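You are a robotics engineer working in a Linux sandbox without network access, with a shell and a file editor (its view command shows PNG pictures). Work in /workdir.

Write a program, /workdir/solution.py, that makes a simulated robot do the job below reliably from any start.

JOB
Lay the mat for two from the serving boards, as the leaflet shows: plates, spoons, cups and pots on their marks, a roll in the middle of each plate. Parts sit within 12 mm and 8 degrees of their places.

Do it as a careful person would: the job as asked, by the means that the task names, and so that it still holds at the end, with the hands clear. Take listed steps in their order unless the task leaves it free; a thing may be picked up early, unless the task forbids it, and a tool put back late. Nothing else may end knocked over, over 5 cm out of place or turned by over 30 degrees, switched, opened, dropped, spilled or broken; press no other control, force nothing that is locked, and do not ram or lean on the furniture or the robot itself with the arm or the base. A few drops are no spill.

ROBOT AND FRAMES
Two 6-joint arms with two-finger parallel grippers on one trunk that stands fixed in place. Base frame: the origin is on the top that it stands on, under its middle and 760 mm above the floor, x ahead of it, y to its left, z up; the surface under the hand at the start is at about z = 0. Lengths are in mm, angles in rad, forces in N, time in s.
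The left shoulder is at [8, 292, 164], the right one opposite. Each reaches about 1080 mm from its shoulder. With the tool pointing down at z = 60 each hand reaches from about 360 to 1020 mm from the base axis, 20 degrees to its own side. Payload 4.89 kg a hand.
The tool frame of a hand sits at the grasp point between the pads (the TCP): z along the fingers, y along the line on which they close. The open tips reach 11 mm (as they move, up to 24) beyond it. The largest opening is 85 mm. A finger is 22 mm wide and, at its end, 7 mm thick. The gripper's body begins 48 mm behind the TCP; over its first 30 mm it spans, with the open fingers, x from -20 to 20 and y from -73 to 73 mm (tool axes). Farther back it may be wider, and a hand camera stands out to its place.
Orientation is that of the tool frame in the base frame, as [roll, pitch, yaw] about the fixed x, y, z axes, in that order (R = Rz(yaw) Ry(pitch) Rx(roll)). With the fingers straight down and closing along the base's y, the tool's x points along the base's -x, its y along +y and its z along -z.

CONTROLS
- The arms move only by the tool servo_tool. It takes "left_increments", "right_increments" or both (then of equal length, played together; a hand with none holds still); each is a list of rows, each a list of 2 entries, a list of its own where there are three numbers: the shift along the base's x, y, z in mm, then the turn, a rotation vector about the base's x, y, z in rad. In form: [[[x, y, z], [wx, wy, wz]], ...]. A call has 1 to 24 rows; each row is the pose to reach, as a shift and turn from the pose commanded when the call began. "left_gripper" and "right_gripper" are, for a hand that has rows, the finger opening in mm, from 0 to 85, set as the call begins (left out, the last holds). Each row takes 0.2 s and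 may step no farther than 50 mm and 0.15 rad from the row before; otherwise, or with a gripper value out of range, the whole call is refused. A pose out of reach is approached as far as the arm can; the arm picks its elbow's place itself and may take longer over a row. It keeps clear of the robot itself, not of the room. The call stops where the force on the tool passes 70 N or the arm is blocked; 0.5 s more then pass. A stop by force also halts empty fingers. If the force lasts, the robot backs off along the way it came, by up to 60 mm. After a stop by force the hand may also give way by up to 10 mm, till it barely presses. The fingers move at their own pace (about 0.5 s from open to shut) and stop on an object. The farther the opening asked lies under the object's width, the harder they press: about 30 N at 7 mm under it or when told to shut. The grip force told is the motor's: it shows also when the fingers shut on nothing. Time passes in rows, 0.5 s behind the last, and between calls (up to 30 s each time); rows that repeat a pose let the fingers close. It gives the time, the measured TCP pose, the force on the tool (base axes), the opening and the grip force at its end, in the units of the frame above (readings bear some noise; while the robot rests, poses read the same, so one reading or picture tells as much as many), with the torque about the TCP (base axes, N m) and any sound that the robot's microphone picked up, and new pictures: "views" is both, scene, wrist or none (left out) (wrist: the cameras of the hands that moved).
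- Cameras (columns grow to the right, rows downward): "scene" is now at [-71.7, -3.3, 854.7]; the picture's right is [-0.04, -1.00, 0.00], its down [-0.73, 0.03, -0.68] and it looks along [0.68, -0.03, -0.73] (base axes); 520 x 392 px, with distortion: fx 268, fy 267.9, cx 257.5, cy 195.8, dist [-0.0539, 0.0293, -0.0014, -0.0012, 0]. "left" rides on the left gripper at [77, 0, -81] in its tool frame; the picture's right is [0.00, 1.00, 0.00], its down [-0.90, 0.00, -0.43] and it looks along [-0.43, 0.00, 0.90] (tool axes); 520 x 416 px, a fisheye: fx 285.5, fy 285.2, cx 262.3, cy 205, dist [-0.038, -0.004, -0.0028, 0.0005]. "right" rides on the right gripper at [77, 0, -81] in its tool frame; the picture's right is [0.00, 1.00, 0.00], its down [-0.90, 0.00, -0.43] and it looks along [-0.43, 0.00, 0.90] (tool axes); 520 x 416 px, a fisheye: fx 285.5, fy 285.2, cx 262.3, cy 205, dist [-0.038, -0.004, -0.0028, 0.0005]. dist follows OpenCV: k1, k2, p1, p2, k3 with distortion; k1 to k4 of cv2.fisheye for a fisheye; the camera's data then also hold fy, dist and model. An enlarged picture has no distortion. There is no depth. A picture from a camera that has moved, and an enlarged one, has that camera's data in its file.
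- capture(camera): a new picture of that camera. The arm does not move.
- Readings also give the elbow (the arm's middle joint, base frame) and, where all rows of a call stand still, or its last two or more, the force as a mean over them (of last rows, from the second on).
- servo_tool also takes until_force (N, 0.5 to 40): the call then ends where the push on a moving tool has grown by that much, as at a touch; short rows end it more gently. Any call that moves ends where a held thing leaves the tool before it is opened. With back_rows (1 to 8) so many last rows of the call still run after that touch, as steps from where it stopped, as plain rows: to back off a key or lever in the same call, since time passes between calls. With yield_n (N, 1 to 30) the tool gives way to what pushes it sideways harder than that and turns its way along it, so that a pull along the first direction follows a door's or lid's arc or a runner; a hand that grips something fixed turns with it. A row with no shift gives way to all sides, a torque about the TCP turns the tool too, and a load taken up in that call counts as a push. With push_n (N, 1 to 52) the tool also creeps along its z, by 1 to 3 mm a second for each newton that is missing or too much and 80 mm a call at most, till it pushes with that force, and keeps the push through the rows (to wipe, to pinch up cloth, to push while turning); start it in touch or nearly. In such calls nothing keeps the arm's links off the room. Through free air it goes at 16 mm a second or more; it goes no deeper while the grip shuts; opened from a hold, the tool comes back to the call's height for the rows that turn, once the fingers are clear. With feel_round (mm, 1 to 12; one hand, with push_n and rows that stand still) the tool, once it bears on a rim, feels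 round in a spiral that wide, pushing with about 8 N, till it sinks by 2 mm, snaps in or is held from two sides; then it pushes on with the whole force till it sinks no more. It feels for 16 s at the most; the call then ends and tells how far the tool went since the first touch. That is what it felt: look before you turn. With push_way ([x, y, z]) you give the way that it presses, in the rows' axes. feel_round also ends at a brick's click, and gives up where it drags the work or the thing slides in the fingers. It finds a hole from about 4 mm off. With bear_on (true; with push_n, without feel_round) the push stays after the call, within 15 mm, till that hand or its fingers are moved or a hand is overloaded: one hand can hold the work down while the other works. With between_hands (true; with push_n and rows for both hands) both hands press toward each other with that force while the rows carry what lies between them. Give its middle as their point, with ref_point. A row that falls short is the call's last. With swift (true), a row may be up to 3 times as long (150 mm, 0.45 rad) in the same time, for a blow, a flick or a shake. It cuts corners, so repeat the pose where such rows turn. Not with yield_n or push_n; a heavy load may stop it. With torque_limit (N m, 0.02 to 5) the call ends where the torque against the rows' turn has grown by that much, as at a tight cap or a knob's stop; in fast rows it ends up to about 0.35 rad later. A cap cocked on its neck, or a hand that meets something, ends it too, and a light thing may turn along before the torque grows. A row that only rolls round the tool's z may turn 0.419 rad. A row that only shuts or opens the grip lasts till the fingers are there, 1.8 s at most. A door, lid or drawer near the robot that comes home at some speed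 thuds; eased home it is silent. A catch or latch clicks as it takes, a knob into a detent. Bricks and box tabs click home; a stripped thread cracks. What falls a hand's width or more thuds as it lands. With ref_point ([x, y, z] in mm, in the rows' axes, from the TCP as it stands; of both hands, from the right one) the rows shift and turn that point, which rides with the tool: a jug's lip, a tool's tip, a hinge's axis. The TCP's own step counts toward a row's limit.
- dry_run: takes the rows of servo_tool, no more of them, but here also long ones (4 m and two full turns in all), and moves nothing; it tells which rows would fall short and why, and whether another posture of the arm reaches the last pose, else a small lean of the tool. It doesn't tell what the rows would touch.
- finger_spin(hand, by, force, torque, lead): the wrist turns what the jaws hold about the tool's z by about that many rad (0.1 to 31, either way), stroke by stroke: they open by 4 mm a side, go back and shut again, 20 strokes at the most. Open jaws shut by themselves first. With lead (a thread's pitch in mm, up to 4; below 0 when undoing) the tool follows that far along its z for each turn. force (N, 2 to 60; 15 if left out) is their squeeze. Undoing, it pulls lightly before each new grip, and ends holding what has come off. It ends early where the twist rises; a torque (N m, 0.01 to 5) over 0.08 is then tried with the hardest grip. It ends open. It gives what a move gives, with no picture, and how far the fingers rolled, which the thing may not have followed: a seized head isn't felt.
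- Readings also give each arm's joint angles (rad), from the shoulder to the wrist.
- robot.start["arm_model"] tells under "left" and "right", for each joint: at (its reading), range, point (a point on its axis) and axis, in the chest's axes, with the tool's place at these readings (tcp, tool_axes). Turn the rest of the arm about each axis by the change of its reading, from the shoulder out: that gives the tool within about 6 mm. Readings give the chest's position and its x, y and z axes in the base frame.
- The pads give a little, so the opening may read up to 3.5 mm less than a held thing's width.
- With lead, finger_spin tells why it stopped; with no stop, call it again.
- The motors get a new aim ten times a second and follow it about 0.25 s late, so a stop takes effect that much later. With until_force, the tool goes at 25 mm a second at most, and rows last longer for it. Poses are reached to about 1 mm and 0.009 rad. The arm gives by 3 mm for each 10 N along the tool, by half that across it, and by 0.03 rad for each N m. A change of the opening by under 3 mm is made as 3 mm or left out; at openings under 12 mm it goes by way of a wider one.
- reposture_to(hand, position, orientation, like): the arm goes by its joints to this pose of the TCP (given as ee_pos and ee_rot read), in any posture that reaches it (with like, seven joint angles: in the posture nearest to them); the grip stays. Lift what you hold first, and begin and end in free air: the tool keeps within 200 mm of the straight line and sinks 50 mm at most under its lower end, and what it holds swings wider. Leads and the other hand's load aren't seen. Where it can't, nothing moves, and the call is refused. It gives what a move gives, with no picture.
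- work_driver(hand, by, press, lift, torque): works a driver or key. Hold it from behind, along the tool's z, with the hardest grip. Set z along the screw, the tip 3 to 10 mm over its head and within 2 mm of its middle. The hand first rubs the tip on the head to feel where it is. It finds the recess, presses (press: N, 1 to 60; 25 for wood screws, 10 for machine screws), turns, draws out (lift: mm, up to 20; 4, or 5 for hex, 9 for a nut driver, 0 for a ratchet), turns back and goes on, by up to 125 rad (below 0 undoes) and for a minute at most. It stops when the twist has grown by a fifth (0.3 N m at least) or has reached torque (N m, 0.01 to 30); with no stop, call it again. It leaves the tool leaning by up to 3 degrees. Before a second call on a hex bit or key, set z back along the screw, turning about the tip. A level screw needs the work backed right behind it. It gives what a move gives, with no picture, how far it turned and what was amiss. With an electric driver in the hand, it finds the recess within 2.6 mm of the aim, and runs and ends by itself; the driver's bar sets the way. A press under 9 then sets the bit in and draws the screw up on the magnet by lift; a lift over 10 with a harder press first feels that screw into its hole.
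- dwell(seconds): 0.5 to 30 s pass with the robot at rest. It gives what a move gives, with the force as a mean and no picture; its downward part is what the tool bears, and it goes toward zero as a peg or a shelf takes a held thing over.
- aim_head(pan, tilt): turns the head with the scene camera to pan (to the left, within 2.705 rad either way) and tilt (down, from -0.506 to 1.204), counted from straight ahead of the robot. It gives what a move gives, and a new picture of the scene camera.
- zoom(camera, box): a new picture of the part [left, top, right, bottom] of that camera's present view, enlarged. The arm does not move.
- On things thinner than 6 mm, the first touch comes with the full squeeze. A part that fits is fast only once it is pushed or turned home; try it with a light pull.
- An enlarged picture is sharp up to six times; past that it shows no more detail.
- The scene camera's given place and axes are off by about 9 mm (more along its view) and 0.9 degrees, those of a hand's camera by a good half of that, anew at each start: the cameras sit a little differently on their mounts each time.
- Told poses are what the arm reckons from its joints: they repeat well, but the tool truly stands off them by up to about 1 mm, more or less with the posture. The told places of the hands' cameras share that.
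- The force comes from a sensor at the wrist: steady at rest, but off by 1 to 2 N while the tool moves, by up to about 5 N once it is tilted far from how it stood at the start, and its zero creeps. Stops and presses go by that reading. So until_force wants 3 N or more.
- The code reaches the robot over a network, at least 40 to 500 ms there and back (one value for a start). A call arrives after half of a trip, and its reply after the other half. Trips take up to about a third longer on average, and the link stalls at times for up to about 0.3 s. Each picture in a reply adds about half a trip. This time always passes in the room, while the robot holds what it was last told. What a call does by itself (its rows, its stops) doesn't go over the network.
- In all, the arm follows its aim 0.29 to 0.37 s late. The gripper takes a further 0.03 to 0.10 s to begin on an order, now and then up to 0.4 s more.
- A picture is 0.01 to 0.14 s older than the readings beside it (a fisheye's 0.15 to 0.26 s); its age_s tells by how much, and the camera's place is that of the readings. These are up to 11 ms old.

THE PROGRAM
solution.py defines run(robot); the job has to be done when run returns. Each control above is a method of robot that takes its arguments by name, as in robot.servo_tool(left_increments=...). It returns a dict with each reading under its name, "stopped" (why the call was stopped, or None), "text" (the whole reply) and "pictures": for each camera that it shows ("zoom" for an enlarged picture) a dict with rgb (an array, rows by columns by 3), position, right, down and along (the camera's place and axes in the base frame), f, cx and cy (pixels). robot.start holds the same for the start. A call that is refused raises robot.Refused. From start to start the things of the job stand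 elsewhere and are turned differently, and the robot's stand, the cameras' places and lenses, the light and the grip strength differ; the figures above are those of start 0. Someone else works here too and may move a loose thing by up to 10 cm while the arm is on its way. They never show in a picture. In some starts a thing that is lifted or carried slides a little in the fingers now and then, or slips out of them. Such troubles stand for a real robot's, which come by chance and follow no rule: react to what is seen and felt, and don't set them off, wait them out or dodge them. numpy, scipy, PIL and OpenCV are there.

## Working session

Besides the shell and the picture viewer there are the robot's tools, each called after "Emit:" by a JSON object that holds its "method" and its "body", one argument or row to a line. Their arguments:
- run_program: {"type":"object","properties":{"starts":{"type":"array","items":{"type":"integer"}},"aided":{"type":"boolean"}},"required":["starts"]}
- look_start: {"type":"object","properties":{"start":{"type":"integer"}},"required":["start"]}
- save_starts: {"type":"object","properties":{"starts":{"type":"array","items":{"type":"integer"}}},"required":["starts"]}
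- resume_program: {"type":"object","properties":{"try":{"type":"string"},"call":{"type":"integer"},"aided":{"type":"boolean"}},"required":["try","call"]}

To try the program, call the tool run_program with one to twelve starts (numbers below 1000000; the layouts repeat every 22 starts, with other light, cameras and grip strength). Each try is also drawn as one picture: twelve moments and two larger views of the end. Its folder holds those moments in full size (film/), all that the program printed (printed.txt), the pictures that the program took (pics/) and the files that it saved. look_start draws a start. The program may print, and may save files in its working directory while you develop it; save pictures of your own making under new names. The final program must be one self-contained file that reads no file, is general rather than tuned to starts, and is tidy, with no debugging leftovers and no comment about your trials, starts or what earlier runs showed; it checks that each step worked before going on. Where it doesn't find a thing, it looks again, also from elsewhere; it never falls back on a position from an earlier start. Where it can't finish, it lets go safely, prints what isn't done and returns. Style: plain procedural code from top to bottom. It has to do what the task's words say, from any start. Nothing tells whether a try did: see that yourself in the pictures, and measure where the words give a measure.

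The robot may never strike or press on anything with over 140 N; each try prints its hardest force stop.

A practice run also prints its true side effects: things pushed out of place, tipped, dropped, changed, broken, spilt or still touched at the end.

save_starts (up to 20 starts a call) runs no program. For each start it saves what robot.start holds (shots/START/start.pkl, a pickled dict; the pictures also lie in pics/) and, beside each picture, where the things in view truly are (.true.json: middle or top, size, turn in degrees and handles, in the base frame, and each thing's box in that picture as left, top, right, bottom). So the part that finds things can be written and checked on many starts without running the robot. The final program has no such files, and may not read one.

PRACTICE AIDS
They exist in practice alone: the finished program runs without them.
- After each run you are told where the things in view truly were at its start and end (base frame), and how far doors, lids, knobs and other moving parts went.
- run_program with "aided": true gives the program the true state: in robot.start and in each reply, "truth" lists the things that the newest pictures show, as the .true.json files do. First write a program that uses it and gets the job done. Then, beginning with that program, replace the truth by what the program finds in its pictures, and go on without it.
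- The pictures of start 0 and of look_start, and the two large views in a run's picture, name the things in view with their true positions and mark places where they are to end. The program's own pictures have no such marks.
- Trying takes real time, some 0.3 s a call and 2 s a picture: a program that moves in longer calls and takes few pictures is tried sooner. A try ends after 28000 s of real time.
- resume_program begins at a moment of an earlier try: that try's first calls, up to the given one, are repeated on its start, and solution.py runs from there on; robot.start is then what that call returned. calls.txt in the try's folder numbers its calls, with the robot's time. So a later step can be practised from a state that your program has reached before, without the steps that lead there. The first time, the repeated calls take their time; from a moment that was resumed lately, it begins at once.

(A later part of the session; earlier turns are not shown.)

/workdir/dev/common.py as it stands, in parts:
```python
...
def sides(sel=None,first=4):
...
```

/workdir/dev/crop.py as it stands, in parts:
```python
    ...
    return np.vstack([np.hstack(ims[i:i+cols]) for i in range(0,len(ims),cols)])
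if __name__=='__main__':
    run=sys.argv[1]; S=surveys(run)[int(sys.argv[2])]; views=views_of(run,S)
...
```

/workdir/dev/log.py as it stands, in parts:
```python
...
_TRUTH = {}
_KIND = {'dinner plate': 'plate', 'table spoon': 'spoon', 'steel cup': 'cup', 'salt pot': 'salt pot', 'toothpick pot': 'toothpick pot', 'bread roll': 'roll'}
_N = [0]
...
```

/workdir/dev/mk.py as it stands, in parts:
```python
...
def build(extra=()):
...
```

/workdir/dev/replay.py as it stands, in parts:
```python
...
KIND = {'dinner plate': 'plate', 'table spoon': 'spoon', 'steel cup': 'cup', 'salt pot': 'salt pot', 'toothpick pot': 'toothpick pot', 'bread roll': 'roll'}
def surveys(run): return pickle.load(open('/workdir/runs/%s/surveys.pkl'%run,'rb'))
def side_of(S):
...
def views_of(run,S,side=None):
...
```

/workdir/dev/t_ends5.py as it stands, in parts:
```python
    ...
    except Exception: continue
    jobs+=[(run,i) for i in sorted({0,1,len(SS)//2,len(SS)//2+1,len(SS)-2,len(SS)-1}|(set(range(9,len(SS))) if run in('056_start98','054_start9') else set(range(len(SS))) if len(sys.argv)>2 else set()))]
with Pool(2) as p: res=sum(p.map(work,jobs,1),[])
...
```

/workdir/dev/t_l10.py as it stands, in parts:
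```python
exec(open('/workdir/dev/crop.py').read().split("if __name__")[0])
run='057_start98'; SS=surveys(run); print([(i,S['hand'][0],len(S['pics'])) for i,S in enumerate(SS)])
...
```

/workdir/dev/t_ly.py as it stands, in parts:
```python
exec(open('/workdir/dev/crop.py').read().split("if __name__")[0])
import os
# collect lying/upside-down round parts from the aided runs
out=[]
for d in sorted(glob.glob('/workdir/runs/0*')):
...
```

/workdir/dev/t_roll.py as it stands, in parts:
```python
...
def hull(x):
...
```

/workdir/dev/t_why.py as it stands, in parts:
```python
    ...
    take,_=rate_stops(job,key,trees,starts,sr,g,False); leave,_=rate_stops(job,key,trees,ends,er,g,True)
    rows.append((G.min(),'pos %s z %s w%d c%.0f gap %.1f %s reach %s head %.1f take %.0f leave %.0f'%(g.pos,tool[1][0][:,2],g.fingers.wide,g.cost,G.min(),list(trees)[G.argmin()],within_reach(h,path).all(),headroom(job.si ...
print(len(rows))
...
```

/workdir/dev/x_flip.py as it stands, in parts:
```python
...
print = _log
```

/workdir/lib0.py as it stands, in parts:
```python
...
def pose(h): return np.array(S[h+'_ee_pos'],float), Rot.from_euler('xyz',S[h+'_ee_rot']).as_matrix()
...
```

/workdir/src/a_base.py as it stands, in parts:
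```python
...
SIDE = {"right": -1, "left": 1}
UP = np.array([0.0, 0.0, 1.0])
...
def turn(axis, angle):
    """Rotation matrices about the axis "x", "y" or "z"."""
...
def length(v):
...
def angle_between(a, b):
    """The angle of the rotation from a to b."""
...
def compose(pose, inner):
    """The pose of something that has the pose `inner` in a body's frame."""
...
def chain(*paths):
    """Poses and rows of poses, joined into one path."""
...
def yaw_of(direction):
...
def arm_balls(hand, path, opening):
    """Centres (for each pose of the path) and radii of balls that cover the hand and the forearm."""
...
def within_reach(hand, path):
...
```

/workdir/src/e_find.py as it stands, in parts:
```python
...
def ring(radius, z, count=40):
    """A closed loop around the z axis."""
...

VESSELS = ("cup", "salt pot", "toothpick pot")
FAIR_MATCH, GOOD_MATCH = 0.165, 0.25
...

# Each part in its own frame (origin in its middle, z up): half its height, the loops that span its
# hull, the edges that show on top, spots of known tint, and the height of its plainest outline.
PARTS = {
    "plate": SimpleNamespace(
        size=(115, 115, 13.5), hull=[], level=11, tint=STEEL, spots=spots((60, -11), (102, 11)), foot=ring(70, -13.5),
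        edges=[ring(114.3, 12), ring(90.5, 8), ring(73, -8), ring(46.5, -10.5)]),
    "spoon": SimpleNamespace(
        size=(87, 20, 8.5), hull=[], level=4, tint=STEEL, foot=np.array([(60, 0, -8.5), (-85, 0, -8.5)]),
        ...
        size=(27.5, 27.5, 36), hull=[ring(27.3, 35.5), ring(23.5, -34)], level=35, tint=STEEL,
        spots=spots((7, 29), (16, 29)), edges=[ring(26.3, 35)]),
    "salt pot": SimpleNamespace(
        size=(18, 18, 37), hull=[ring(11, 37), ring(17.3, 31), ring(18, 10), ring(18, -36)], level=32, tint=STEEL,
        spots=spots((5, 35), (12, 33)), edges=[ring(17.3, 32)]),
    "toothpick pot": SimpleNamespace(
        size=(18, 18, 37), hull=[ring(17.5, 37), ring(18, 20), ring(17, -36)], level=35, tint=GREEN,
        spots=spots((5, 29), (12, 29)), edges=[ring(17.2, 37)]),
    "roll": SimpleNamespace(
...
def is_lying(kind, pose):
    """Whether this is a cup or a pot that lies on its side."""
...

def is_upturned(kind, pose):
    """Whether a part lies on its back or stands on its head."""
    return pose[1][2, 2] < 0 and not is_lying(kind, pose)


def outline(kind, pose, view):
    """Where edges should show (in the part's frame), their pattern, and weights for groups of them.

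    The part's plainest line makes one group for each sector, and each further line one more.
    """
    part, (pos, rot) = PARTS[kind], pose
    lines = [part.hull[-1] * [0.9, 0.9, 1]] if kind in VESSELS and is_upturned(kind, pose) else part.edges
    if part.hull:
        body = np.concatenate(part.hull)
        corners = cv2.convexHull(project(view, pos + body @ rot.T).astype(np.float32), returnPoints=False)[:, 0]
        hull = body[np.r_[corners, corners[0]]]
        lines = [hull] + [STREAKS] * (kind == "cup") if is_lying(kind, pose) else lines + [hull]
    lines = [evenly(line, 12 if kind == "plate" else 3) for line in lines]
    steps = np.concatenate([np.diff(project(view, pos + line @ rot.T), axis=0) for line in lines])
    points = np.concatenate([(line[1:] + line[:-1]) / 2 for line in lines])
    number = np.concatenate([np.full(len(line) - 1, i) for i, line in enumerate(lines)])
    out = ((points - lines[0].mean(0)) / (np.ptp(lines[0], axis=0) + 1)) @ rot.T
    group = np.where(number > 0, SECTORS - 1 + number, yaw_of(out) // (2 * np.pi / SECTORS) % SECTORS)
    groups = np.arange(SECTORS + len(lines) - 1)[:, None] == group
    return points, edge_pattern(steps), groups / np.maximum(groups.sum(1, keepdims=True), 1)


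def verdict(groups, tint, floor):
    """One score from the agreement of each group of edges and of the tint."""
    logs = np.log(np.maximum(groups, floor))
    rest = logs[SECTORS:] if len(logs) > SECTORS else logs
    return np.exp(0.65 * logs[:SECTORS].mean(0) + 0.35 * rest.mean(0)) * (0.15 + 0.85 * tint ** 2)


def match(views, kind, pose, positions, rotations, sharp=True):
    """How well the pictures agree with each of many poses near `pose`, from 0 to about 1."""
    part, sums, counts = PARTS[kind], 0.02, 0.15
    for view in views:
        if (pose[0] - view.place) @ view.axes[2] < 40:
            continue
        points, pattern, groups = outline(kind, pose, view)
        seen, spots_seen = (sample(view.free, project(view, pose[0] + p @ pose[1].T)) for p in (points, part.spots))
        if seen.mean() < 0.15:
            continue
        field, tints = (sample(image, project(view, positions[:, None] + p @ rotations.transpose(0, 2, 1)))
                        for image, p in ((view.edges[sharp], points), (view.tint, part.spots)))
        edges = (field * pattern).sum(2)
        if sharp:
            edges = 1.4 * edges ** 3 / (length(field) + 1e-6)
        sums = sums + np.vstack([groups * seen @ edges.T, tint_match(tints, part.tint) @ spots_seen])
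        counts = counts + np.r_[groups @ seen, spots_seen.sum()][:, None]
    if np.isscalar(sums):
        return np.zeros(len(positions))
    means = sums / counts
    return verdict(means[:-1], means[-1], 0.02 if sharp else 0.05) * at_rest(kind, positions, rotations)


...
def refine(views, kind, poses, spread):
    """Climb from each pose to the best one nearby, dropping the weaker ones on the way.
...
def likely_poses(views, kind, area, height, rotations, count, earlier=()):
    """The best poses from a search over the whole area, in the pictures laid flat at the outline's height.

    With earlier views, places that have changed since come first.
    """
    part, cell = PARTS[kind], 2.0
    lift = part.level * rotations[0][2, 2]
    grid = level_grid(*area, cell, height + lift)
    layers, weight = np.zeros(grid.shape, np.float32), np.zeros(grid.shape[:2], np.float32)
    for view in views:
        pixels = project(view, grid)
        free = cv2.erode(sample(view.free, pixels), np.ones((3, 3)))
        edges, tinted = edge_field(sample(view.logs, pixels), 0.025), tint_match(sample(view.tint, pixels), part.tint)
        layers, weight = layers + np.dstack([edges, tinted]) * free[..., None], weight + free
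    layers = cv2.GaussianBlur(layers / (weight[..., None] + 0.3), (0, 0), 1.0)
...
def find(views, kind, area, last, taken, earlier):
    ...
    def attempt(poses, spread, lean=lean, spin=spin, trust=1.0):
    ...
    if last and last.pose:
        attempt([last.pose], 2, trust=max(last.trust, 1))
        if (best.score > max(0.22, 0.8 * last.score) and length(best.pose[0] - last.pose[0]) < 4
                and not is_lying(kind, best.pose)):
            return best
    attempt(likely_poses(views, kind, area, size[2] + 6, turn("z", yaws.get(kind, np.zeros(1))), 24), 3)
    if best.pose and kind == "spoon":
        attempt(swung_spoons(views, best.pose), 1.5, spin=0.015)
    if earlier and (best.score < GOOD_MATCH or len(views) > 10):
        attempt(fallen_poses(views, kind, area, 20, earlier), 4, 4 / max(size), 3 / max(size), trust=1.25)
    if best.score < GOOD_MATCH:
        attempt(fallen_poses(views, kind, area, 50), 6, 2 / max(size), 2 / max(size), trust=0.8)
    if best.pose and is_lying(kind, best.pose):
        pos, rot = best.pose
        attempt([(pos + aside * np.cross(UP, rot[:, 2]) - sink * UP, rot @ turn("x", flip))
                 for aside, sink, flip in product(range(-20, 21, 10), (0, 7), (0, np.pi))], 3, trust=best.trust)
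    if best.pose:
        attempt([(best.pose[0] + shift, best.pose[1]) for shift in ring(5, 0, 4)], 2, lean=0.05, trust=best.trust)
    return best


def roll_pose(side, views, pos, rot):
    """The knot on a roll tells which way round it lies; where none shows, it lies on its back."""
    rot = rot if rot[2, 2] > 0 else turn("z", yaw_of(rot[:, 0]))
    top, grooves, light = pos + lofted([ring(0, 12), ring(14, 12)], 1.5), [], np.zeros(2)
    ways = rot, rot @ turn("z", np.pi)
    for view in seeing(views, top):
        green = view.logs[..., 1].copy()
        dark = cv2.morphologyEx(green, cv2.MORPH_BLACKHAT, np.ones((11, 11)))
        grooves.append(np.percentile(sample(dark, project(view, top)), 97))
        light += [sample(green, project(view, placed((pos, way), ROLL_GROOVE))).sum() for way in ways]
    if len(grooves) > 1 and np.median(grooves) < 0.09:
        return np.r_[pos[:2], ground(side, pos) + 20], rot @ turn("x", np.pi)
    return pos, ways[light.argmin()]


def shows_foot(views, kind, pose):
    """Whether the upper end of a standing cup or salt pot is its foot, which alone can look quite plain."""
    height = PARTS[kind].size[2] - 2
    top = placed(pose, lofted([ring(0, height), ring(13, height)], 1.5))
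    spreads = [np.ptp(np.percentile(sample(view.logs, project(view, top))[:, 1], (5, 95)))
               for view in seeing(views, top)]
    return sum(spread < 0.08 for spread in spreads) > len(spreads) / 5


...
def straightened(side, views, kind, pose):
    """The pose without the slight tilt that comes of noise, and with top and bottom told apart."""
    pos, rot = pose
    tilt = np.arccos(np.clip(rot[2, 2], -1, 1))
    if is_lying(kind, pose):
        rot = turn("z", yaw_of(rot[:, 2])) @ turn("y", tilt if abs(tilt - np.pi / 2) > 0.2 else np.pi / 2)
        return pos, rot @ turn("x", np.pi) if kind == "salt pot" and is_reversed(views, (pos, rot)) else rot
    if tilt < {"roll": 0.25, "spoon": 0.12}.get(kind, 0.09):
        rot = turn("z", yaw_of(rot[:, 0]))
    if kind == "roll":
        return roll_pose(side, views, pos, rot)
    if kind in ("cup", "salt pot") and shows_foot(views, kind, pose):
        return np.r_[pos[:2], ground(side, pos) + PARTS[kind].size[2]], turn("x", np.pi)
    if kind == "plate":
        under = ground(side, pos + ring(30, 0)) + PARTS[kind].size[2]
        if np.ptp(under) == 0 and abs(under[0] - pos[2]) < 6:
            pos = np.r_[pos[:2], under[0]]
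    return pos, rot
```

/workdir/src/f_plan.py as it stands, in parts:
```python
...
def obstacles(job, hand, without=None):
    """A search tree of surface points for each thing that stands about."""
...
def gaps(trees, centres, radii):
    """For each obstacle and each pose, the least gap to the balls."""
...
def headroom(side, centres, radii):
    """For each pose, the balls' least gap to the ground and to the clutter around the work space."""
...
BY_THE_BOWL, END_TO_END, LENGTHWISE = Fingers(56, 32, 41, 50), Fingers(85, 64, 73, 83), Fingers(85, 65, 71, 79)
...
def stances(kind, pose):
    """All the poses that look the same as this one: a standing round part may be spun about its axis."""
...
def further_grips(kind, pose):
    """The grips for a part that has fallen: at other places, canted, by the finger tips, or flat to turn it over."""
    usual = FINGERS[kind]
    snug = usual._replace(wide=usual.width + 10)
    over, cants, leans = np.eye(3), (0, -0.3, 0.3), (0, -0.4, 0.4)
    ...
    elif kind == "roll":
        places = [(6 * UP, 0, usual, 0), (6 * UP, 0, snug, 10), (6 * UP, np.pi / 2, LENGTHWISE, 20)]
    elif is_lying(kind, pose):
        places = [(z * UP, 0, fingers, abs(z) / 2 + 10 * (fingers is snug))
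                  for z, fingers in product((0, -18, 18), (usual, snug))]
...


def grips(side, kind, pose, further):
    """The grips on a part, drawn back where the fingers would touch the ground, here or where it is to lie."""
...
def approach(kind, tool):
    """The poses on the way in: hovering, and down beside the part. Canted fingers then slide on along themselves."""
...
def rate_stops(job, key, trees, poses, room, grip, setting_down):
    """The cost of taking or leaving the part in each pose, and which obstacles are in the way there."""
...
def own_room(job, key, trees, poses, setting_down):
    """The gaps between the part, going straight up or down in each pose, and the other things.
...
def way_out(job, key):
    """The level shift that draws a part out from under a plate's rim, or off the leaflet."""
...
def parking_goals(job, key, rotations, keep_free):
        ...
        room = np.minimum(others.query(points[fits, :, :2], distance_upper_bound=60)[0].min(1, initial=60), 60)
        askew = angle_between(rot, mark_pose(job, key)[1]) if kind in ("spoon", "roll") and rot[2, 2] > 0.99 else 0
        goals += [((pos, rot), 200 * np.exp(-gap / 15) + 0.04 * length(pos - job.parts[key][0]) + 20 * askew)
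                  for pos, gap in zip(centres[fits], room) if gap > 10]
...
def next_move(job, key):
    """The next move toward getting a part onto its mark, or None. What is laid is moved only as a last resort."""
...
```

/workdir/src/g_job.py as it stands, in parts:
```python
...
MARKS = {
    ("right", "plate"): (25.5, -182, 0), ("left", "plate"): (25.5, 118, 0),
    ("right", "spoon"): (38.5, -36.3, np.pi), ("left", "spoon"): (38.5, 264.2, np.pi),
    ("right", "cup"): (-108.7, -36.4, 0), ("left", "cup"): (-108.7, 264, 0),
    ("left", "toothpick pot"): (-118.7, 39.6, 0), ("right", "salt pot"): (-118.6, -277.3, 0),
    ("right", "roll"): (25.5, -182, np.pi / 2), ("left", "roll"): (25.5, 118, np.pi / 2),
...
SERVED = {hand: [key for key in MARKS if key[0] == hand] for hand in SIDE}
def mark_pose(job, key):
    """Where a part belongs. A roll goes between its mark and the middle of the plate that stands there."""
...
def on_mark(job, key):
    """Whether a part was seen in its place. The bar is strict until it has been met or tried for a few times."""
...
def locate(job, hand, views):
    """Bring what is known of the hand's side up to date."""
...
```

View /workdir/v/crop.png

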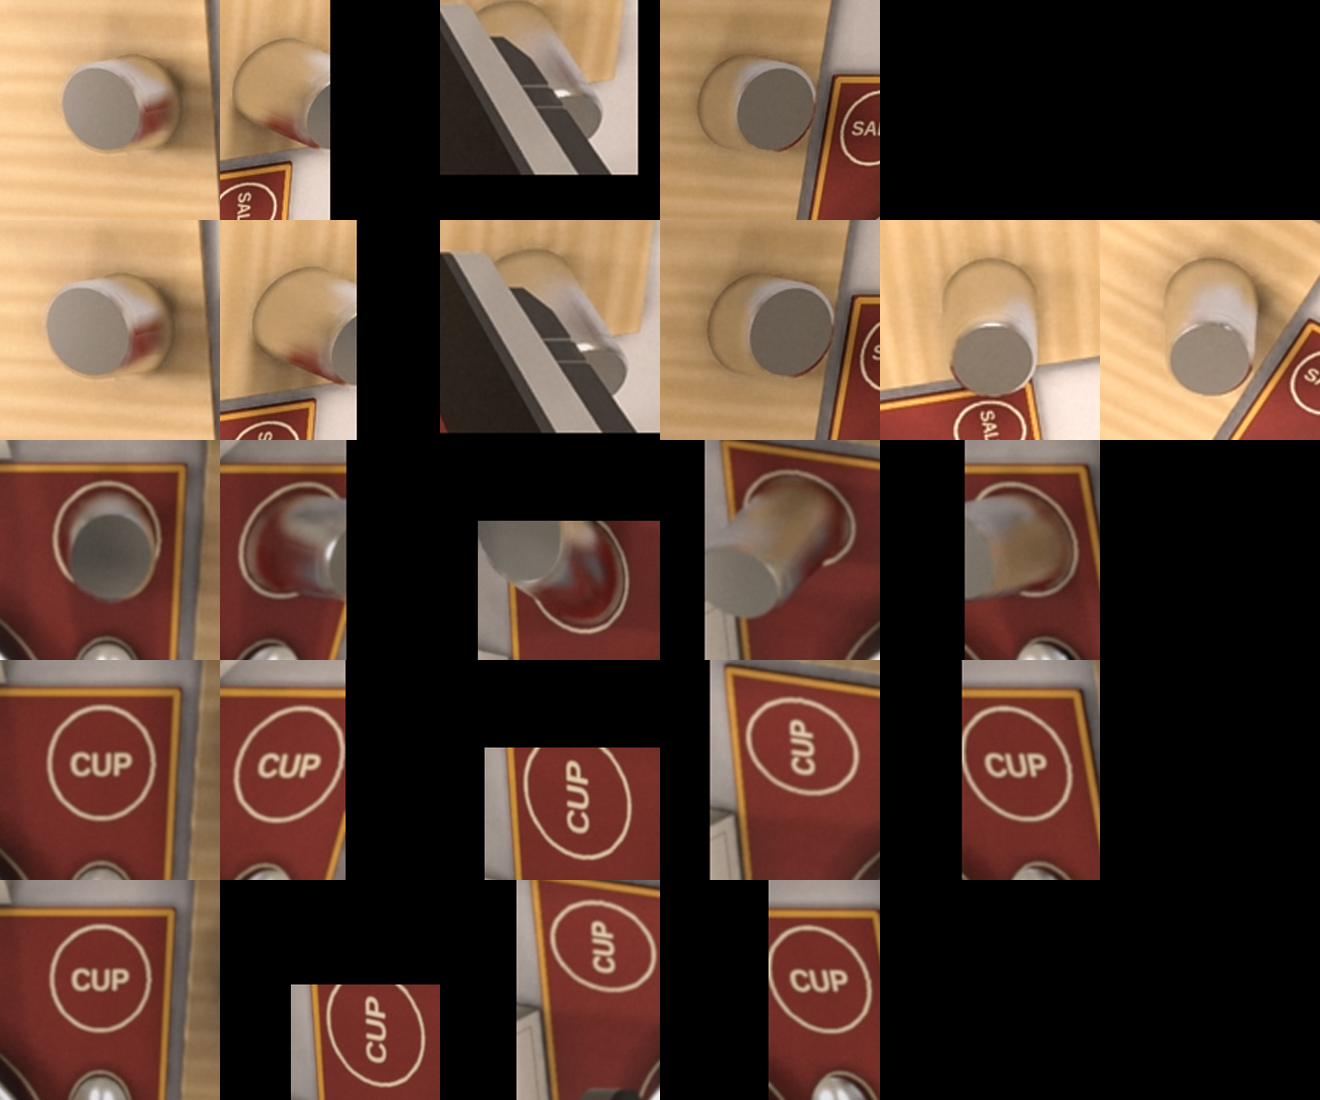

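```bash
cd /workdir && cp -r src dev/src_058 && cat dev/ed.py && python - <<'E'
import sys; sys.path.insert(0,'dev')
def sub(f,a,b):
    s=open(f).read(); assert s.count(a)==1,(s.count(a),a); open(f,'w').write(s.replace(a,b))
f='src/e_find.py'
sub(f,'''def is_upturned(kind, pose):
    """Whether a part lies on its back or stands on its head."""
    return pose[1][2, 2] < 0 and not is_lying(kind, pose)
''','''def is_upturned(pose):
    """Whether a part lies on its back or stands on its head."""
    return pose[1][2, 2] <= -0.7


def top_spots(kind, rot):
    """The spots of known tint, on the end of a cup or a pot that is up."""
    return PARTS[kind].spots * [1, 1, -1 if kind in VESSELS and rot[2, 2] <= -0.7 else 1]
''')
sub(f,'is_upturned(kind, pose) else part.edges','is_upturned(pose) else part.edges')
sub(f,'''    part, sums, counts = PARTS[kind], 0.02, 0.15
''','''    part, marks, sums, counts = PARTS[kind], top_spots(kind, pose[1]), 0.02, 0.15
''')
sub(f,'for p in (points, part.spots))\n        if seen','for p in (points, marks))\n        if seen')
sub(f,'(view.tint, part.spots)))','(view.tint, marks)))')
sub(f,'lift = part.level * rotations[0][2, 2]','lift = part.level * abs(rotations[0][2, 2])')
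f='src/f_plan.py'
s=open(f).read().replace('is_upturned(kind, pose)','is_upturned(pose)'); open(f,'w').write(s)
E
cat > dev/t_inv.py <<'E'
import sys
exec(open('/workdir/dev/crop.py').read().split("if __name__")[0])
from multiprocessing import Pool
def cases():
    out=[]
    for run in ('058_start5','058_start8','058_start13','058_start19','056_start98'):
        seen=set()
        for i,S in enumerate(surveys(run)):
            for t in S['truth']:
                if t['name'] in('steel cup','salt pot') and t['tilt']>170 and t['centre'][2]<44.5 and t['centre'][0]>450 and SIDE[S['hand']]*(t['centre'][1]-S['side']['mat'][1])>-60 and len(S['pics'])>=7:
                    k=(t['name'],tuple(np.round(np.array(t['centre'])/20)),len(S['pics'])>7)
                    if k not in seen: seen.add(k); out.append((run,i,KIND[t['name']],np.array(t['centre'])))
    return out
def work(c):
    run,i,kind,p=c; S=surveys(run)[i]; views=views_of(run,S); s='%s %d %s %s n%d:'%(run,i,kind,p,len(views))
    for name,rot in (('up',np.eye(3)),('flip',turn('x',np.pi))):
      for r in ((1,) if name=='up' else (0.88,0.94,1.0)):
        global RS; RS=r
        f=refine(views,kind,[(p+d,rot) for d in ring(3,0,4)],(2,2,3,.05,.05,.04))
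        s+=' %s %.2f e%.0f'%(name,f.score,length(f.pose[0]-p))
    return s
import inspect
src=build(); a=src.index('def outline'); b=src.index('def verdict'); exec(src[a:b].replace('[0.9, 0.9, 1]','[RS, RS, 1]'))
if __name__=='__main__':
    C=cases()
    with Pool(2) as p: print('\n'.join(p.map(work,C,1)))
E
OMP_NUM_THREADS=1 timeout 500 python dev/t_inv.py
```

```text
def sub(f,a,b):
    f='/workdir/'+f; s=open(f).read(); assert s.count(a)==1,(f,a[:60],s.count(a)); open(f,'w').write(s.replace(a,b))
def between(f,a,b,new):
    f='/workdir/'+f; s=open(f).read(); assert s.count(a)==1,(f,a,s.count(a)); i=s.index(a); j=s.index(b,i+1) if b else len(s); open(f,'w').write(s[:i]+new+s[j:])
058_start5 18 cup [ 627. -408.   44.] n7: up 0.17 e4 flip 0.48 e1 flip 0.36 e0 flip 0.30 e4
058_start5 19 cup [ 627. -408.   44.] n16: up 0.15 e8 flip 0.40 e1 flip 0.32 e1 flip 0.29 e4
058_start5 42 cup [653. 224.  42.] n7: up 0.35 e4 flip 0.42 e3 flip 0.35 e2 flip 0.38 e3
058_start5 43 cup [653. 224.  40.] n12: up 0.21 e5 flip 0.37 e2 flip 0.35 e2 flip 0.32 e3
058_start8 24 cup [ 653. -177.   41.] n7: up 0.34 e8 flip 0.32 e2 flip 0.31 e2 flip 0.36 e5
058_start8 25 cup [ 653. -178.   40.] n16: up 0.20 e8 flip 0.37 e2 flip 0.38 e1 flip 0.38 e3
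058_start8 56 salt pot [ 639. -424.   41.] n7: up 0.42 e5 flip 0.27 e6 flip 0.35 e2 flip 0.63 e2
058_start8 57 salt pot [ 639. -424.   41.] n12: up 0.49 e5 flip 0.34 e6 flip 0.49 e4 flip 0.69 e2
058_start13 14 cup [ 830. -602.   44.] n7: up 0.16 e5 flip 0.33 e2 flip 0.32 e2 flip 0.29 e2
058_start13 15 cup [ 830. -602.   44.] n16: up 0.15 e5 flip 0.34 e2 flip 0.30 e3 flip 0.28 e3
058_start13 38 cup [651. 225.  41.] n7: up 0.28 e3 flip 0.40 e5 flip 0.39 e5 flip 0.31 e4
058_start13 39 cup [651. 226.  40.] n12: up 0.22 e7 flip 0.37 e3 flip 0.35 e1 flip 0.35 e3
058_start13 42 cup [649. 227.  40.] n7: up 0.06 e7 flip 0.04 e9 flip 0.04 e13 flip 0.07 e8
058_start13 51 salt pot [ 642. -317.   41.] n7: up 0.44 e5 flip 0.29 e4 flip 0.40 e2 flip 0.53 e3
058_start13 52 salt pot [ 643. -317.   41.] n16: up 0.48 e6 flip 0.27 e3 flip 0.43 e2 flip 0.57 e2
058_start19 22 cup [653. -76.  43.] n7: up 0.33 e10 flip 0.37 e4 flip 0.33 e4 flip 0.37 e5
058_start19 23 cup [653. -77.  40.] n16: up 0.17 e8 flip 0.41 e3 flip 0.36 e2 flip 0.35 e3
058_start19 38 cup [652. 224.  41.] n7: up 0.29 e5 flip 0.35 e3 flip 0.34 e3 flip 0.34 e5
058_start19 39 cup [652. 225.  40.] n12: up 0.23 e6 flip 0.36 e2 flip 0.36 e2 flip 0.36 e4
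058_start19 51 salt pot [ 642. -318.   41.] n7: up 0.25 e6 flip 0.18 e3 flip 0.24 e2 flip 0.33 e1
058_start19 52 salt pot [ 642. -318.   41.] n12: up 0.26 e6 flip 0.16 e5 flip 0.25 e2 flip 0.32 e1
```

```bash
cd /workdir && python - <<'E'
import sys; sys.path.insert(0,'dev')
from ed import *
f='src/e_find.py'
sub(f,'''def top_spots(kind, rot):
    """The spots of known tint, on the end of a cup or a pot that is up."""
    return PARTS[kind].spots * [1, 1, -1 if kind in VESSELS and rot[2, 2] <= -0.7 else 1]
''','''def is_on_head(kind, pose):
    return kind in VESSELS and is_upturned(pose)
''')
sub(f,'lines = [part.hull[-1] * [0.9, 0.9, 1]] if kind in VESSELS and is_upturned(pose) else part.edges','lines = [part.foot] if is_on_head(kind, pose) else part.edges')
sub(f,'''    part, marks, sums, counts = PARTS[kind], top_spots(kind, pose[1]), 0.02, 0.15
''','''    part, sums, counts = PARTS[kind], 0.02, 0.15
    tinted = part.spots * [1, 1, -1] if is_on_head(kind, pose) else part.spots
''')
sub(f,'(points, marks))\n','(points, tinted))\n')
sub(f,'(view.tint, marks)))','(view.tint, tinted)))')
sub(f,'edges=[ring(26.3, 35)]),','edges=[ring(26.3, 35)], foot=ring(21, -35)),')
sub(f,'edges=[ring(17.3, 32)]),','edges=[ring(17.3, 32)], foot=ring(18, -36)),')
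sub(f,'edges=[ring(17.2, 37)]),','edges=[ring(17.2, 37)], foot=ring(17, -36)),')
sub(f,'''# Each part in its own frame (origin in its middle, z up): half its height, the loops that span its
# hull, the edges that show on top, spots of known tint, and the height of its plainest outline.''','''# Each part in its own frame (origin in its middle, z up): half its size, the loops that span its hull, the
# height of its plainest outline, its tint and spots that show it, the edges that show on top, and its foot.''')
sub(f,'''    if earlier and (best.score < GOOD_MATCH or len(views) > 10):''','''    if kind == "cup" and best.score < GOOD_MATCH:
        attempt(likely_poses(views, kind, area, size[2] + 6, turn("x", np.full(1, np.pi)), 12), 3)
    if earlier and (best.score < GOOD_MATCH or len(views) > 10):''')
sub(f,'''    """The knot on a roll tells which way round it lies; where none shows, it lies on its back."""
    rot = rot if rot[2, 2] > 0 else turn("z", yaw_of(rot[:, 0]))
''','''    """The knot on a roll tells which way round it lies; where none shows, it lies on its back."""
    if abs(rot[2, 2]) < 0.7:
        return pos, rot
''')
sub(f,'''    pos, rot = pose
    tilt = np.arccos(np.clip(rot[2, 2], -1, 1))
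''','''    pos, rot = pose
    if is_upturned(pose) and kind != "spoon":
        rot = rot @ turn("x", np.pi)
    tilt = np.arccos(np.clip(rot[2, 2], -1, 1))
''')
sub(f,'shows_foot(views, kind, pose):\n        return','shows_foot(views, kind, (pos, rot)):\n        return')
f='src/f_plan.py'
sub(f,'''        places = [(6 * UP, 0, usual, 0), (6 * UP, 0, snug, 10), (6 * UP, np.pi / 2, LENGTHWISE, 20)]
''','''        places = [(6 * UP, 0, usual, 0), (6 * UP, 0, snug, 10), (6 * UP, np.pi / 2, LENGTHWISE, 20)]
        leans += (-0.7, 0.7, -0.85, 0.85) if pose[1][2, 2] < 0.7 else ()
''')
sub(f,'elif is_upturned(pose) and kind in VESSELS:','elif is_on_head(kind, pose):')
E
grep -n "is_upturned" src/*.py
cat > dev/t_re.py <<'E'
# re-run locate (and next_move for a key) on logged surveys: t_re.py RUN i,j,k [kind]
import sys
exec(open('/workdir/dev/replay.py').read())
def job_at(run,i):
    SS=surveys(run)
    job=SimpleNamespace(parts=dict(SS[i-1]['parts']),laid=set(),tries=dict.fromkeys(MARKS,0),sightings={},sides={})
    for S in SS[:i+1]: job.sides[S['hand']]=side_of(S); job.sides[S['hand']].earlier=[]
    return job,SS[i]
def work(i):
    run=sys.argv[1]; job,S=job_at(run,i); h=S['hand']; t0=time.process_time()
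    locate(job,h,views_of(run,S)); job.laid={k for k in MARKS if on_mark(job,k)}
    s='%d %s n%d %.0fs'%(i,h,len(S['pics']),time.process_time()-t0)
    for key in SERVED[h]:
        f=job.sightings[key]
        if key not in job.parts: s+='\n   MISSING %s %.2f'%(key[1],f.score); continue
        p,r=job.parts[key]; T=[t for t in S['truth'] if KIND.get(t['name'])==key[1] and length(np.array(t['centre'])-p)<60]
        if not on_mark(job,key): s+='\n   %s %s tilt %.0f sc %.2f %s'%(key[1],p,np.degrees(np.arccos(np.clip(r[2,2],-1,1))),f.score,T and 'err %s tilt %d'%(p-T[-1]['centre'],T[-1]['tilt']))
        if key[1] in sys.argv[3:]:
            plan=next_move(job,key)
            s+='\n      plan '+(plan and '%s cost %.0f -> %s w%d z %s > %s'%(plan.key,plan.cost,plan.goal[0],plan.grip.fingers.wide,10*compose(plan.start,plan.grip)[1][:,2],10*compose(plan.goal,plan.grip)[1][:,2]) or 'NONE')
    return s
if __name__=='__main__':
    from multiprocessing import Pool
    with Pool(2) as p: print('\n'.join(p.map(work,[int(a) for a in sys.argv[2].split(',')],1)))
E
OMP_NUM_THREADS=1 timeout 500 python dev/t_re.py 058_start13 63,64,72,14,15,57,58 roll
```

```text
src/e_find.py:69:def is_upturned(pose):
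src/e_find.py:75:    return kind in VESSELS and is_upturned(pose)
src/e_find.py:307:    if is_upturned(pose) and kind != "spoon":
src/f_plan.py:116:    elif is_upturned(pose):
src/f_plan.py:130:    if is_upturned(pose) and kind not in VESSELS:
src/f_plan.py:343:    elif is_upturned(pose):
63 left n14 23s
   roll [870.9 453.4  33.7] tilt 0 sc 0.22 err [ 0.9  3.4 -0.3] tilt 63
      plan ('left', 'roll') cost 47 -> [784.7  80.9  26.5] w72 z [  0.   0. -10.] > [  0.   0. -10.]
64 left n19 30s
   roll [871.1 453.5  33. ] tilt 0 sc 0.22 err [ 1.1  3.5 -1. ] tilt 63
      plan ('left', 'roll') cost 47 -> [784.7  80.9  26.5] w72 z [  0.   0. -10.] > [  0.   0. -10.]
72 left n19 30s
   roll [870.6 453.4  34. ] tilt 0 sc 0.21 err [0.6 3.4 0. ] tilt 63
      plan ('left', 'roll') cost 47 -> [784.7  80.9  26.5] w72 z [  0.   0. -10.] > [  0.   0. -10.]
14 right n7 12s
   cup [ 829.3 -602.2   44. ] tilt 180 sc 0.37 err [-0.7 -0.2  0. ] tilt 180
   salt pot [ 772.3 -373.3   46. ] tilt 0 sc 0.38 err [-0.7  0.7  1. ] tilt 0
   roll [ 854.6 -479.2   29.6] tilt 0 sc 0.48 err [-0.4  0.8  1.6] tilt 0
      plan ('right', 'roll') cost 60 -> [ 786.6 -220.    26.5] w72 z [  0.   0. -10.] > [  0.   0. -10.]
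15 right n16 26s
   cup [ 829.1 -602.3   44. ] tilt 180 sc 0.36 err [-0.9 -0.3  0. ] tilt 180
   salt pot [ 772.5 -373.3   46. ] tilt 0 sc 0.38 err [-0.5  0.7  1. ] tilt 0
   roll [ 854.4 -479.2   29.2] tilt 0 sc 0.49 err [-0.6  0.8  1.2] tilt 0
      plan ('right', 'roll') cost 60 -> [ 786.6 -220.    26.5] w72 z [  0.   0. -10.] > [  0.   0. -10.]
57 right n14 26s
   cup [ 829.3 -601.8   44. ] tilt 180 sc 0.40 err [-0.7  0.2  0. ] tilt 180
   salt pot [ 636.3 -402.4   25.9] tilt 90 sc 0.26 err [ 0.3  1.6 -0.1] tilt 90
   roll [ 854.5 -479.2   29.3] tilt 0 sc 0.48 err [-0.5  0.8  1.3] tilt 0
      plan ('right', 'roll') cost 48 -> [ 786.5 -220.1   26.5] w72 z [  0.   0. -10.] > [  0.   0. -10.]
58 right n23 40s
   cup [ 829.1 -602.    44. ] tilt 180 sc 0.38 err [-0.9 -0.   0. ] tilt 180
   salt pot [ 636.6 -402.2   26.4] tilt 90 sc 0.21 err [0.6 1.8 0.4] tilt 90
   roll [ 854.5 -479.2   29.3] tilt 0 sc 0.48 err [-0.5  0.8  1.3] tilt 0
      plan ('right', 'roll') cost 48 -> [ 786.5 -220.1   26.5] w72 z [  0.   0. -10.] > [  0.   0. -10.]
```

```bash
cd /workdir && python - <<'E'
import sys; sys.path.insert(0,'dev')
from ed import *
sub('dev/t_re.py','''    locate(job,h,views_of(run,S))''','''    import os
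    if os.environ.get('EARLIER'): job.sides[h].earlier=views_of(run,surveys(run)[int(os.environ['EARLIER'])])[:7]
    locate(job,h,views_of(run,S))''')
E
python - <<'E'
import pickle
S=pickle.load(open('/workdir/runs/058_start13/surveys.pkl','rb'))
print([(i,s['hand'][0],len(s['pics'])) for i,s in enumerate(S)][36:66])
S=pickle.load(open('/workdir/runs/058_start5/surveys.pkl','rb'))
print([(i,s['hand'][0],len(s['pics']),[k[1][:4] for k in (('right','cup'),('right','salt pot')) if k not in s['parts']]) for i,s in enumerate(S)])
E
EARLIER=47 OMP_NUM_THREADS=1 timeout 500 python dev/t_re.py 058_start13 63,64 roll
```

```text
[(36, 'l', 14), (37, 'l', 19), (38, 'l', 7), (39, 'l', 12), (40, 'l', 14), (41, 'l', 19), (42, 'l', 7), (43, 'l', 12), (44, 'l', 7), (45, 'l', 12), (46, 'l', 7), (47, 'r', 7), (48, 'r', 16), (49, 'r', 14), (50, 'r', 23), (51, 'r', 7), (52, 'r', 16), (53, 'r', 14), (54, 'r', 23), (55, 'r', 7), (56, 'r', 16), (57, 'r', 14), (58, 'r', 23), (59, 'r', 14), (60, 'r', 23), (61, 'r', 7), (62, 'r', 16), (63, 'l', 14), (64, 'l', 19), (65, 'l', 14)]
[(0, 'r', 8, []), (1, 'r', 17, []), (2, 'l', 8, []), (3, 'l', 13, []), (4, 'r', 7, []), (5, 'r', 16, []), (6, 'r', 7, []), (7, 'r', 16, []), (8, 'l', 7, []), (9, 'l', 12, []), (10, 'r', 7, []), (11, 'r', 16, []), (12, 'l', 7, []), (13, 'l', 12, []), (14, 'r', 7, []), (15, 'r', 16, []), (16, 'r', 14, []), (17, 'r', 23, []), (18, 'r', 7, []), (19, 'r', 16, []), (20, 'r', 14, ['cup']), (21, 'r', 23, ['cup']), (22, 'r', 21, ['cup']), (23, 'r', 30, ['cup']), (24, 'r', 14, ['cup']), (25, 'r', 23, ['cup']), (26, 'r', 21, ['cup']), (27, 'r', 30, ['cup']), (28, 'r', 14, ['cup']), (29, 'r', 23, ['cup']), (30, 'r', 21, ['cup']), (31, 'r', 30, ['cup']), (32, 'r', 14, ['cup']), (33, 'r', 23, ['cup']), (34, 'l', 7, ['cup']), (35, 'l',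 12, ['cup']), (36, 'l', 14, ['cup']), (37, 'l', 19, ['cup']), (38, 'l', 7, ['cup']), (39, 'l', 12, ['cup']), (40, 'l', 14, ['cup']), (41, 'l', 19, ['cup']), (42, 'l', 7, ['cup']), (43, 'l', 12, ['cup']), (44, 'l', 14, ['cup']), (45, 'l', 19, ['cup']), (46, 'l', 7, ['cup']), (47, 'l', 12, ['cup']), (48, 'l', 7, ['cup']), (49, 'l', 12, ['cup']), (50, 'l', 7, ['cup']), (51, 'r', 14, ['cup']), (52, 'r', 23, ['cup']), (53, 'r', 7, []), (54, 'r', 16, ['salt']), (55, 'r', 14, ['salt']), (56, 'r', 23, ['salt']), (57, 'r', 21, ['salt']), (58, 'r', 30, ['salt']), (59, 'r', 14, ['salt']), (60, 'r', 23, ['salt']), (61, 'r', 21, ['salt']), (62, 'r', 30, ['salt']), (63, 'r', 14, ['cup']), (64, 'r', 23, []), (65, 'r', 7, []), (66, 'r', 16, ['cup']), (67, 'r', 7, []), (68, 'r', 12, []), (69, 'l', 7, []), (70, 'r', 7, []), (71, 'r', 12, [])]
63 left n14 39s
   roll [869.9 450.4  33.7] tilt 0 sc 0.34 err [-0.1  0.4 -0.3] tilt 63
      plan ('left', 'roll') cost 47 -> [784.8  80.9  26.5] w72 z [  0.   0. -10.] > [  0.   0. -10.]
64 left n19 48s
   roll [869.  453.3  33.5] tilt 74 sc 0.45 err [-1.   3.3 -0.5] tilt 63
      plan NONE
```

```bash
cd /workdir && cat > dev/t_why2.py <<'E'
import sys
_t=open('/workdir/dev/t_re.py').read(); exec(_t[:_t.rindex('if __name__')])
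run,i,kind=sys.argv[1],int(sys.argv[2]),sys.argv[3]
job,S=job_at(run,i); h=S['hand']; job.parts=dict(S['parts']); key=h,kind; job.laid={k for k in MARKS if on_mark(job,k)}
trees=obstacles(job,h,key); pose=job.parts[key]; print(pose[0],pose[1]*10,way_out(job,key))
starts=stances(kind,pose); ends=stances(kind,mark_pose(job,key))
sr,er=own_room(job,key,trees,starts,False),own_room(job,key,trees,ends,True)
rows=[]
for g in grips(job.sides[h],kind,pose,True):
    tool=compose(starts,g); hover,entry=approach(kind,tool); path=chain(tool,entry,hover)
    c,r=arm_balls(h,path,g.fingers.wide); G=gaps(trees,c,r).min(1)
    take,_=rate_stops(job,key,trees,starts,sr,g,False); leave,_=rate_stops(job,key,trees,ends,er,g,True)
    rows.append((G.min(),'pos %s z %s w%d c%.0f gap %.1f %s reach %s head %.1f take %.0f leave %.0f'%(g.pos,10*tool[1][0][:,2],g.fingers.wide,g.cost,G.min(),list(trees)[G.argmin()],within_reach(h,path).all(),headroom(job.sides[h],c,r).min(),take.min(),leave.min())))
print(len(rows))
for _,l in sorted(rows,key=lambda r:-r[0])[:40]: print(l)
plan=next_move(job,key)
print('plan',plan and '%s cost %.0f -> %s w%d z %s > %s'%(plan.key,plan.cost,plan.goal[0],plan.grip.fingers.wide,10*compose(plan.start,plan.grip)[1][:,2],10*compose(plan.goal,plan.grip)[1][:,2]))
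E
OMP_NUM_THREADS=1 timeout 500 python dev/t_why2.py 058_start13 63 roll
```

```text
[869.  453.3  33.4] [[-9.5  1.6 -2.8]
 [-3.1 -2.4  9.2]
 [ 0.8  9.6  2.7]] [0. 0. 0.]
12
pos [ 0.   1.9 10.6] z [ 2.  -7.5 -6.2] w85 c20 gap 45.0 ('right', 'plate') reach True head 0.8 take 1 leave inf
pos [ 0.   1.9 10.6] z [ 2.  -7.5 -6.2] w85 c32 gap 45.0 ('right', 'plate') reach True head 0.8 take 1 leave inf
pos [-0.  -1.5  2.5] z [ 2.  -7.5 -6.2] w85 c20 gap 45.0 ('right', 'plate') reach True head 5.0 take 1 leave inf
pos [0.  0.8 8. ] z [ 2.  -7.5 -6.2] w85 c32 gap 45.0 ('right', 'plate') reach True head 2.3 take 1 leave inf
pos [-0.  -2.5  3.1] z [ 1.2 -5.5 -8.3] w85 c20 gap 45.0 ('right', 'plate') reach True head 6.6 take 1 leave inf
pos [0.  1.4 7.7] z [ 1.2 -5.5 -8.3] w85 c32 gap 45.0 ('right', 'plate') reach True head 11.6 take 1 leave inf
pos [-0.  -2.5  3.1] z [ 1.2 -5.5 -8.3] w85 c20 gap 45.0 ('right', 'plate') reach True head 6.6 take 1 leave inf
pos [0.  1.4 7.7] z [ 1.2 -5.5 -8.3] w85 c32 gap 45.0 ('right', 'plate') reach True head 11.6 take 1 leave inf
pos [-0.  -2.9  3.5] z [ 0.7 -4.3 -9. ] w85 c20 gap 45.0 ('right', 'plate') reach True head 6.7 take 1 leave inf
pos [0.  1.6 7.4] z [ 0.7 -4.3 -9. ] w85 c32 gap 45.0 ('right', 'plate') reach True head 12.1 take 1 leave inf
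pos [-0.  -2.9  3.5] z [ 0.7 -4.3 -9. ] w85 c20 gap 45.0 ('right', 'plate') reach True head 6.7 take 1 leave inf
pos [0.  1.6 7.4] z [ 0.7 -4.3 -9. ] w85 c32 gap 45.0 ('right', 'plate') reach True head 12.1 take 1 leave inf
plan ('left', 'roll') cost 92 -> [846.1 473.   28. ] w85 z [ 1.2 -5.5 -8.3] > [ 6.4 -0.  -7.6]
```

```bash
cd /workdir && python - <<'E'
import sys; sys.path.insert(0,'dev')
from ed import *
sub('dev/t_re.py',"            plan=next_move(job,key)\n","            plan=next_move(job,key); s+=str((10*r).T.round().tolist())+str(f.pose[1][2,2])\n")
sub('src/e_find.py','''    if best.pose:
        attempt([(best.pose[0] + shift''','''    if best.pose and kind == "roll" and best.score < 1.5 * GOOD_MATCH:
        attempt([(best.pose[0], best.pose[1] @ turn("x", tilt)) for tilt in (-1.2, 1.2)], 3, 0.2, trust=best.trust)
    if best.pose:
        attempt([(best.pose[0] + shift''')
E
OMP_NUM_THREADS=1 timeout 500 python dev/t_why2.py 058_start13 64 roll | tail -3; OMP_NUM_THREADS=1 timeout 500 python dev/t_re.py 058_start13 63,64,66,70 roll
```

```text
pos [0.  3.3 8.9] z [ 0.1 -6.5 -7.6] w85 c32 gap 45.0 ('right', 'plate') reach True head 5.2 take 1 leave inf
pos [0.  3.3 8.9] z [ 0.1 -6.5 -7.6] w85 c32 gap 45.0 ('right', 'plate') reach True head 5.2 take 1 leave inf
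plan ('left', 'roll') cost 94 -> [846.1 473.   28. ] w85 z [ 0.5 -7.5 -6.6] > [ 6.4 -0.  -7.6]
63 left n14 23s
   roll [869.8 453.7  31.3] tilt 88 sc 0.36 err [-0.2  3.7 -2.7] tilt 63[[10.0, 2.0, -2.0], [-2.0, 0.0, -10.0], [-2.0, 10.0, 0.0]]0.04066358357079061
      plan NONE
64 left n19 31s
   roll [869.8 453.9  31.1] tilt 88 sc 0.36 err [-0.2  3.9 -2.9] tilt 63[[10.0, 2.0, -2.0], [-2.0, 0.0, -10.0], [-2.0, 10.0, 0.0]]0.040632059426471384
      plan NONE
66 left n19 31s
   roll [869.5 454.   31.1] tilt 88 sc 0.36 err [-0.5  4.  -2.9] tilt 63[[10.0, 2.0, -2.0], [-2.0, -0.0, -10.0], [-2.0, 10.0, 0.0]]0.02978445299522033
      plan NONE
70 left n19 31s
   roll [869.6 453.9  31.4] tilt 88 sc 0.36 err [-0.4  3.9 -2.6] tilt 63[[10.0, 2.0, -2.0], [-2.0, -0.0, -10.0], [-2.0, 10.0, 0.0]]0.029149713526957038
      plan NONE
```

```bash
cd /workdir && OMP_NUM_THREADS=1 timeout 570 python dev/t_re.py 058_start5 20,21,54,55,56,63
```

```text
20 right n14 24s
   cup [ 627.5 -407.3   44. ] tilt 180 sc 0.31 err [-0.5 -1.3  0. ] tilt 180
   salt pot [ 846.8 -606.4   45.9] tilt 0 sc 0.35 err [-0.2 -0.4  0.9] tilt 0
   roll [ 881.1 -514.4   28.9] tilt 0 sc 0.60 err [-0.9 -0.4  0.9] tilt 0
21 right n23 33s
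   cup [ 628.  -406.1   44. ] tilt 180 sc 0.34 err [ 0.  -0.1  0. ] tilt 180
   salt pot [ 846.9 -606.5   45.6] tilt 0 sc 0.35 err [-0.1 -0.5  0.6] tilt 0
   roll [ 881.2 -514.4   28.7] tilt 0 sc 0.61 err [-0.8 -0.4  0.7] tilt 0
54 right n16 41s
   MISSING cup 0.12
   salt pot [ 797.  -618.5   25.6] tilt 90 sc 0.28 err [-2.  -1.5 -0.4] tilt 90
   roll [ 881.  -514.5   29. ] tilt 0 sc 0.60 err [-1.  -0.5  1. ] tilt 0
55 right n14 28s
   cup [ 628. -406.   44.] tilt 180 sc 0.33 err [-0.  0.  0.] tilt 180
   salt pot [ 797.6 -617.8   25.7] tilt 90 sc 0.26 err [-1.4 -0.8 -0.3] tilt 90
   roll [ 881.  -514.3   28.9] tilt 0 sc 0.62 err [-1.  -0.3  0.9] tilt 0
56 right n23 41s
   cup [ 628.2 -406.1   44. ] tilt 180 sc 0.35 err [ 0.2 -0.1  0. ] tilt 180
   salt pot [ 796.9 -618.5   25.9] tilt 90 sc 0.25 err [-2.1 -1.5 -0.1] tilt 90
   roll [ 881.1 -514.4   28.8] tilt 0 sc 0.62 err [-0.9 -0.4  0.8] tilt 0
63 right n14 27s
   cup [ 627.5 -407.3   44. ] tilt 180 sc 0.33 err [-0.5 -1.3  0. ] tilt 180
   salt pot [ 797.7 -617.8   25.2] tilt 90 sc 0.23 err [-1.3 -0.8 -0.8] tilt 90
   roll [ 881.  -514.3   28.8] tilt 0 sc 0.62 err [-1.  -0.3  0.8] tilt 0
```

```bash
cd /workdir && python - <<'E'
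import sys; sys.path.insert(0,'dev')
from ed import *
sub('src/f_plan.py','''        askew = angle_between(rot, mark_pose(job, key)[1]) if kind in ("spoon", "roll") and rot[2, 2] > 0.99 else 0
''','''        lies_flat = kind in ("spoon", "roll") and job.parts[key][1][2, 2] > 0.7
        askew = angle_between(rot, mark_pose(job, key)[1]) if lies_flat else 0
''')
E
OMP_NUM_THREADS=1 timeout 500 python dev/t_re.py 058_start13 63,70 roll; cat dev/x_res.py dev/mkres.py; sed -n 1345,1353p runs/058_start13/calls.txt | cut -c1-150
```

```text
63 left n14 25s
   roll [869.8 453.7  31.3] tilt 88 sc 0.36 err [-0.2  3.7 -2.7] tilt 63[[10.0, 2.0, -2.0], [-2.0, 0.0, -10.0], [-2.0, 10.0, 0.0]]0.04066358357079061
      plan NONE
70 left n19 34s
   roll [869.6 453.9  31.4] tilt 88 sc 0.36 err [-0.4  3.9 -2.6] tilt 63[[10.0, 2.0, -2.0], [-2.0, -0.0, -10.0], [-2.0, 10.0, 0.0]]0.029149713526957038
      plan NONE

_CAL = {'right': {'mat': [759.974675565045, -38.956677876448055, 4.0, 0.0004556646360737809], 'correction': [2.0422799935112264, 7.211123655347003, 3.906464937225444, 7.449413178125374, 1.0697423411756926, 0.5139586794795995], 'white': [0.05463700369000435, 0.013797296211123466]}, 'left': {'mat': [760.0727886464825, -38.63571466454014, 4.0, 0.0006282026850495887], 'correction': [-3.5512124957191884, -1.3623048529073738, 13.126436668258073, 8.093616141495062, 5.729520822427534, -8.211665626392437], 'white': [0.03271226957440376, 0.00015090226952452213]}}
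def calibrate(job, hand):
    side = job.sides[hand]
    side.mat, side.correction, side.white = np.array(_CAL[hand]["mat"]), np.array(_CAL[hand]["correction"]), np.float32(_CAL[hand]["white"])
    side.leaflet = leaflet_skin(side.mat)
    for key in MARKS:
        job.tries[key] = 0
    survey(job, hand)
print = _log
import sys,pickle,numpy as np
SS=pickle.load(open('/workdir/runs/%s/surveys.pkl'%sys.argv[1],'rb'))
cal={S['hand']:{k:np.array(S['side'][k]).tolist() for k in ('mat','correction','white')} for S in SS[:2]}
open('/workdir/dev/x_res.py','w').write('''
_CAL = %r
def calibrate(job, hand):
    side = job.sides[hand]
    side.mat, side.correction, side.white = np.array(_CAL[hand]["mat"]), np.array(_CAL[hand]["correction"]), np.float32(_CAL[hand]["white"])
    side.leaflet = leaflet_skin(side.mat)
    for key in MARKS:
        job.tries[key] = 0
    survey(job, hand)
print = _log
''' % cal)
1345 3528.4 s dwell
1346 3529.5 s dwell
1347 3530.7 s dwell
1348 3531.8 s dwell
1349 3533.6 s servo_tool
1350 3536.0 s servo_tool
1351 3538.8 s servo_tool
1352 3538.9 s zoom
1353 3541.7 s servo_tool
```

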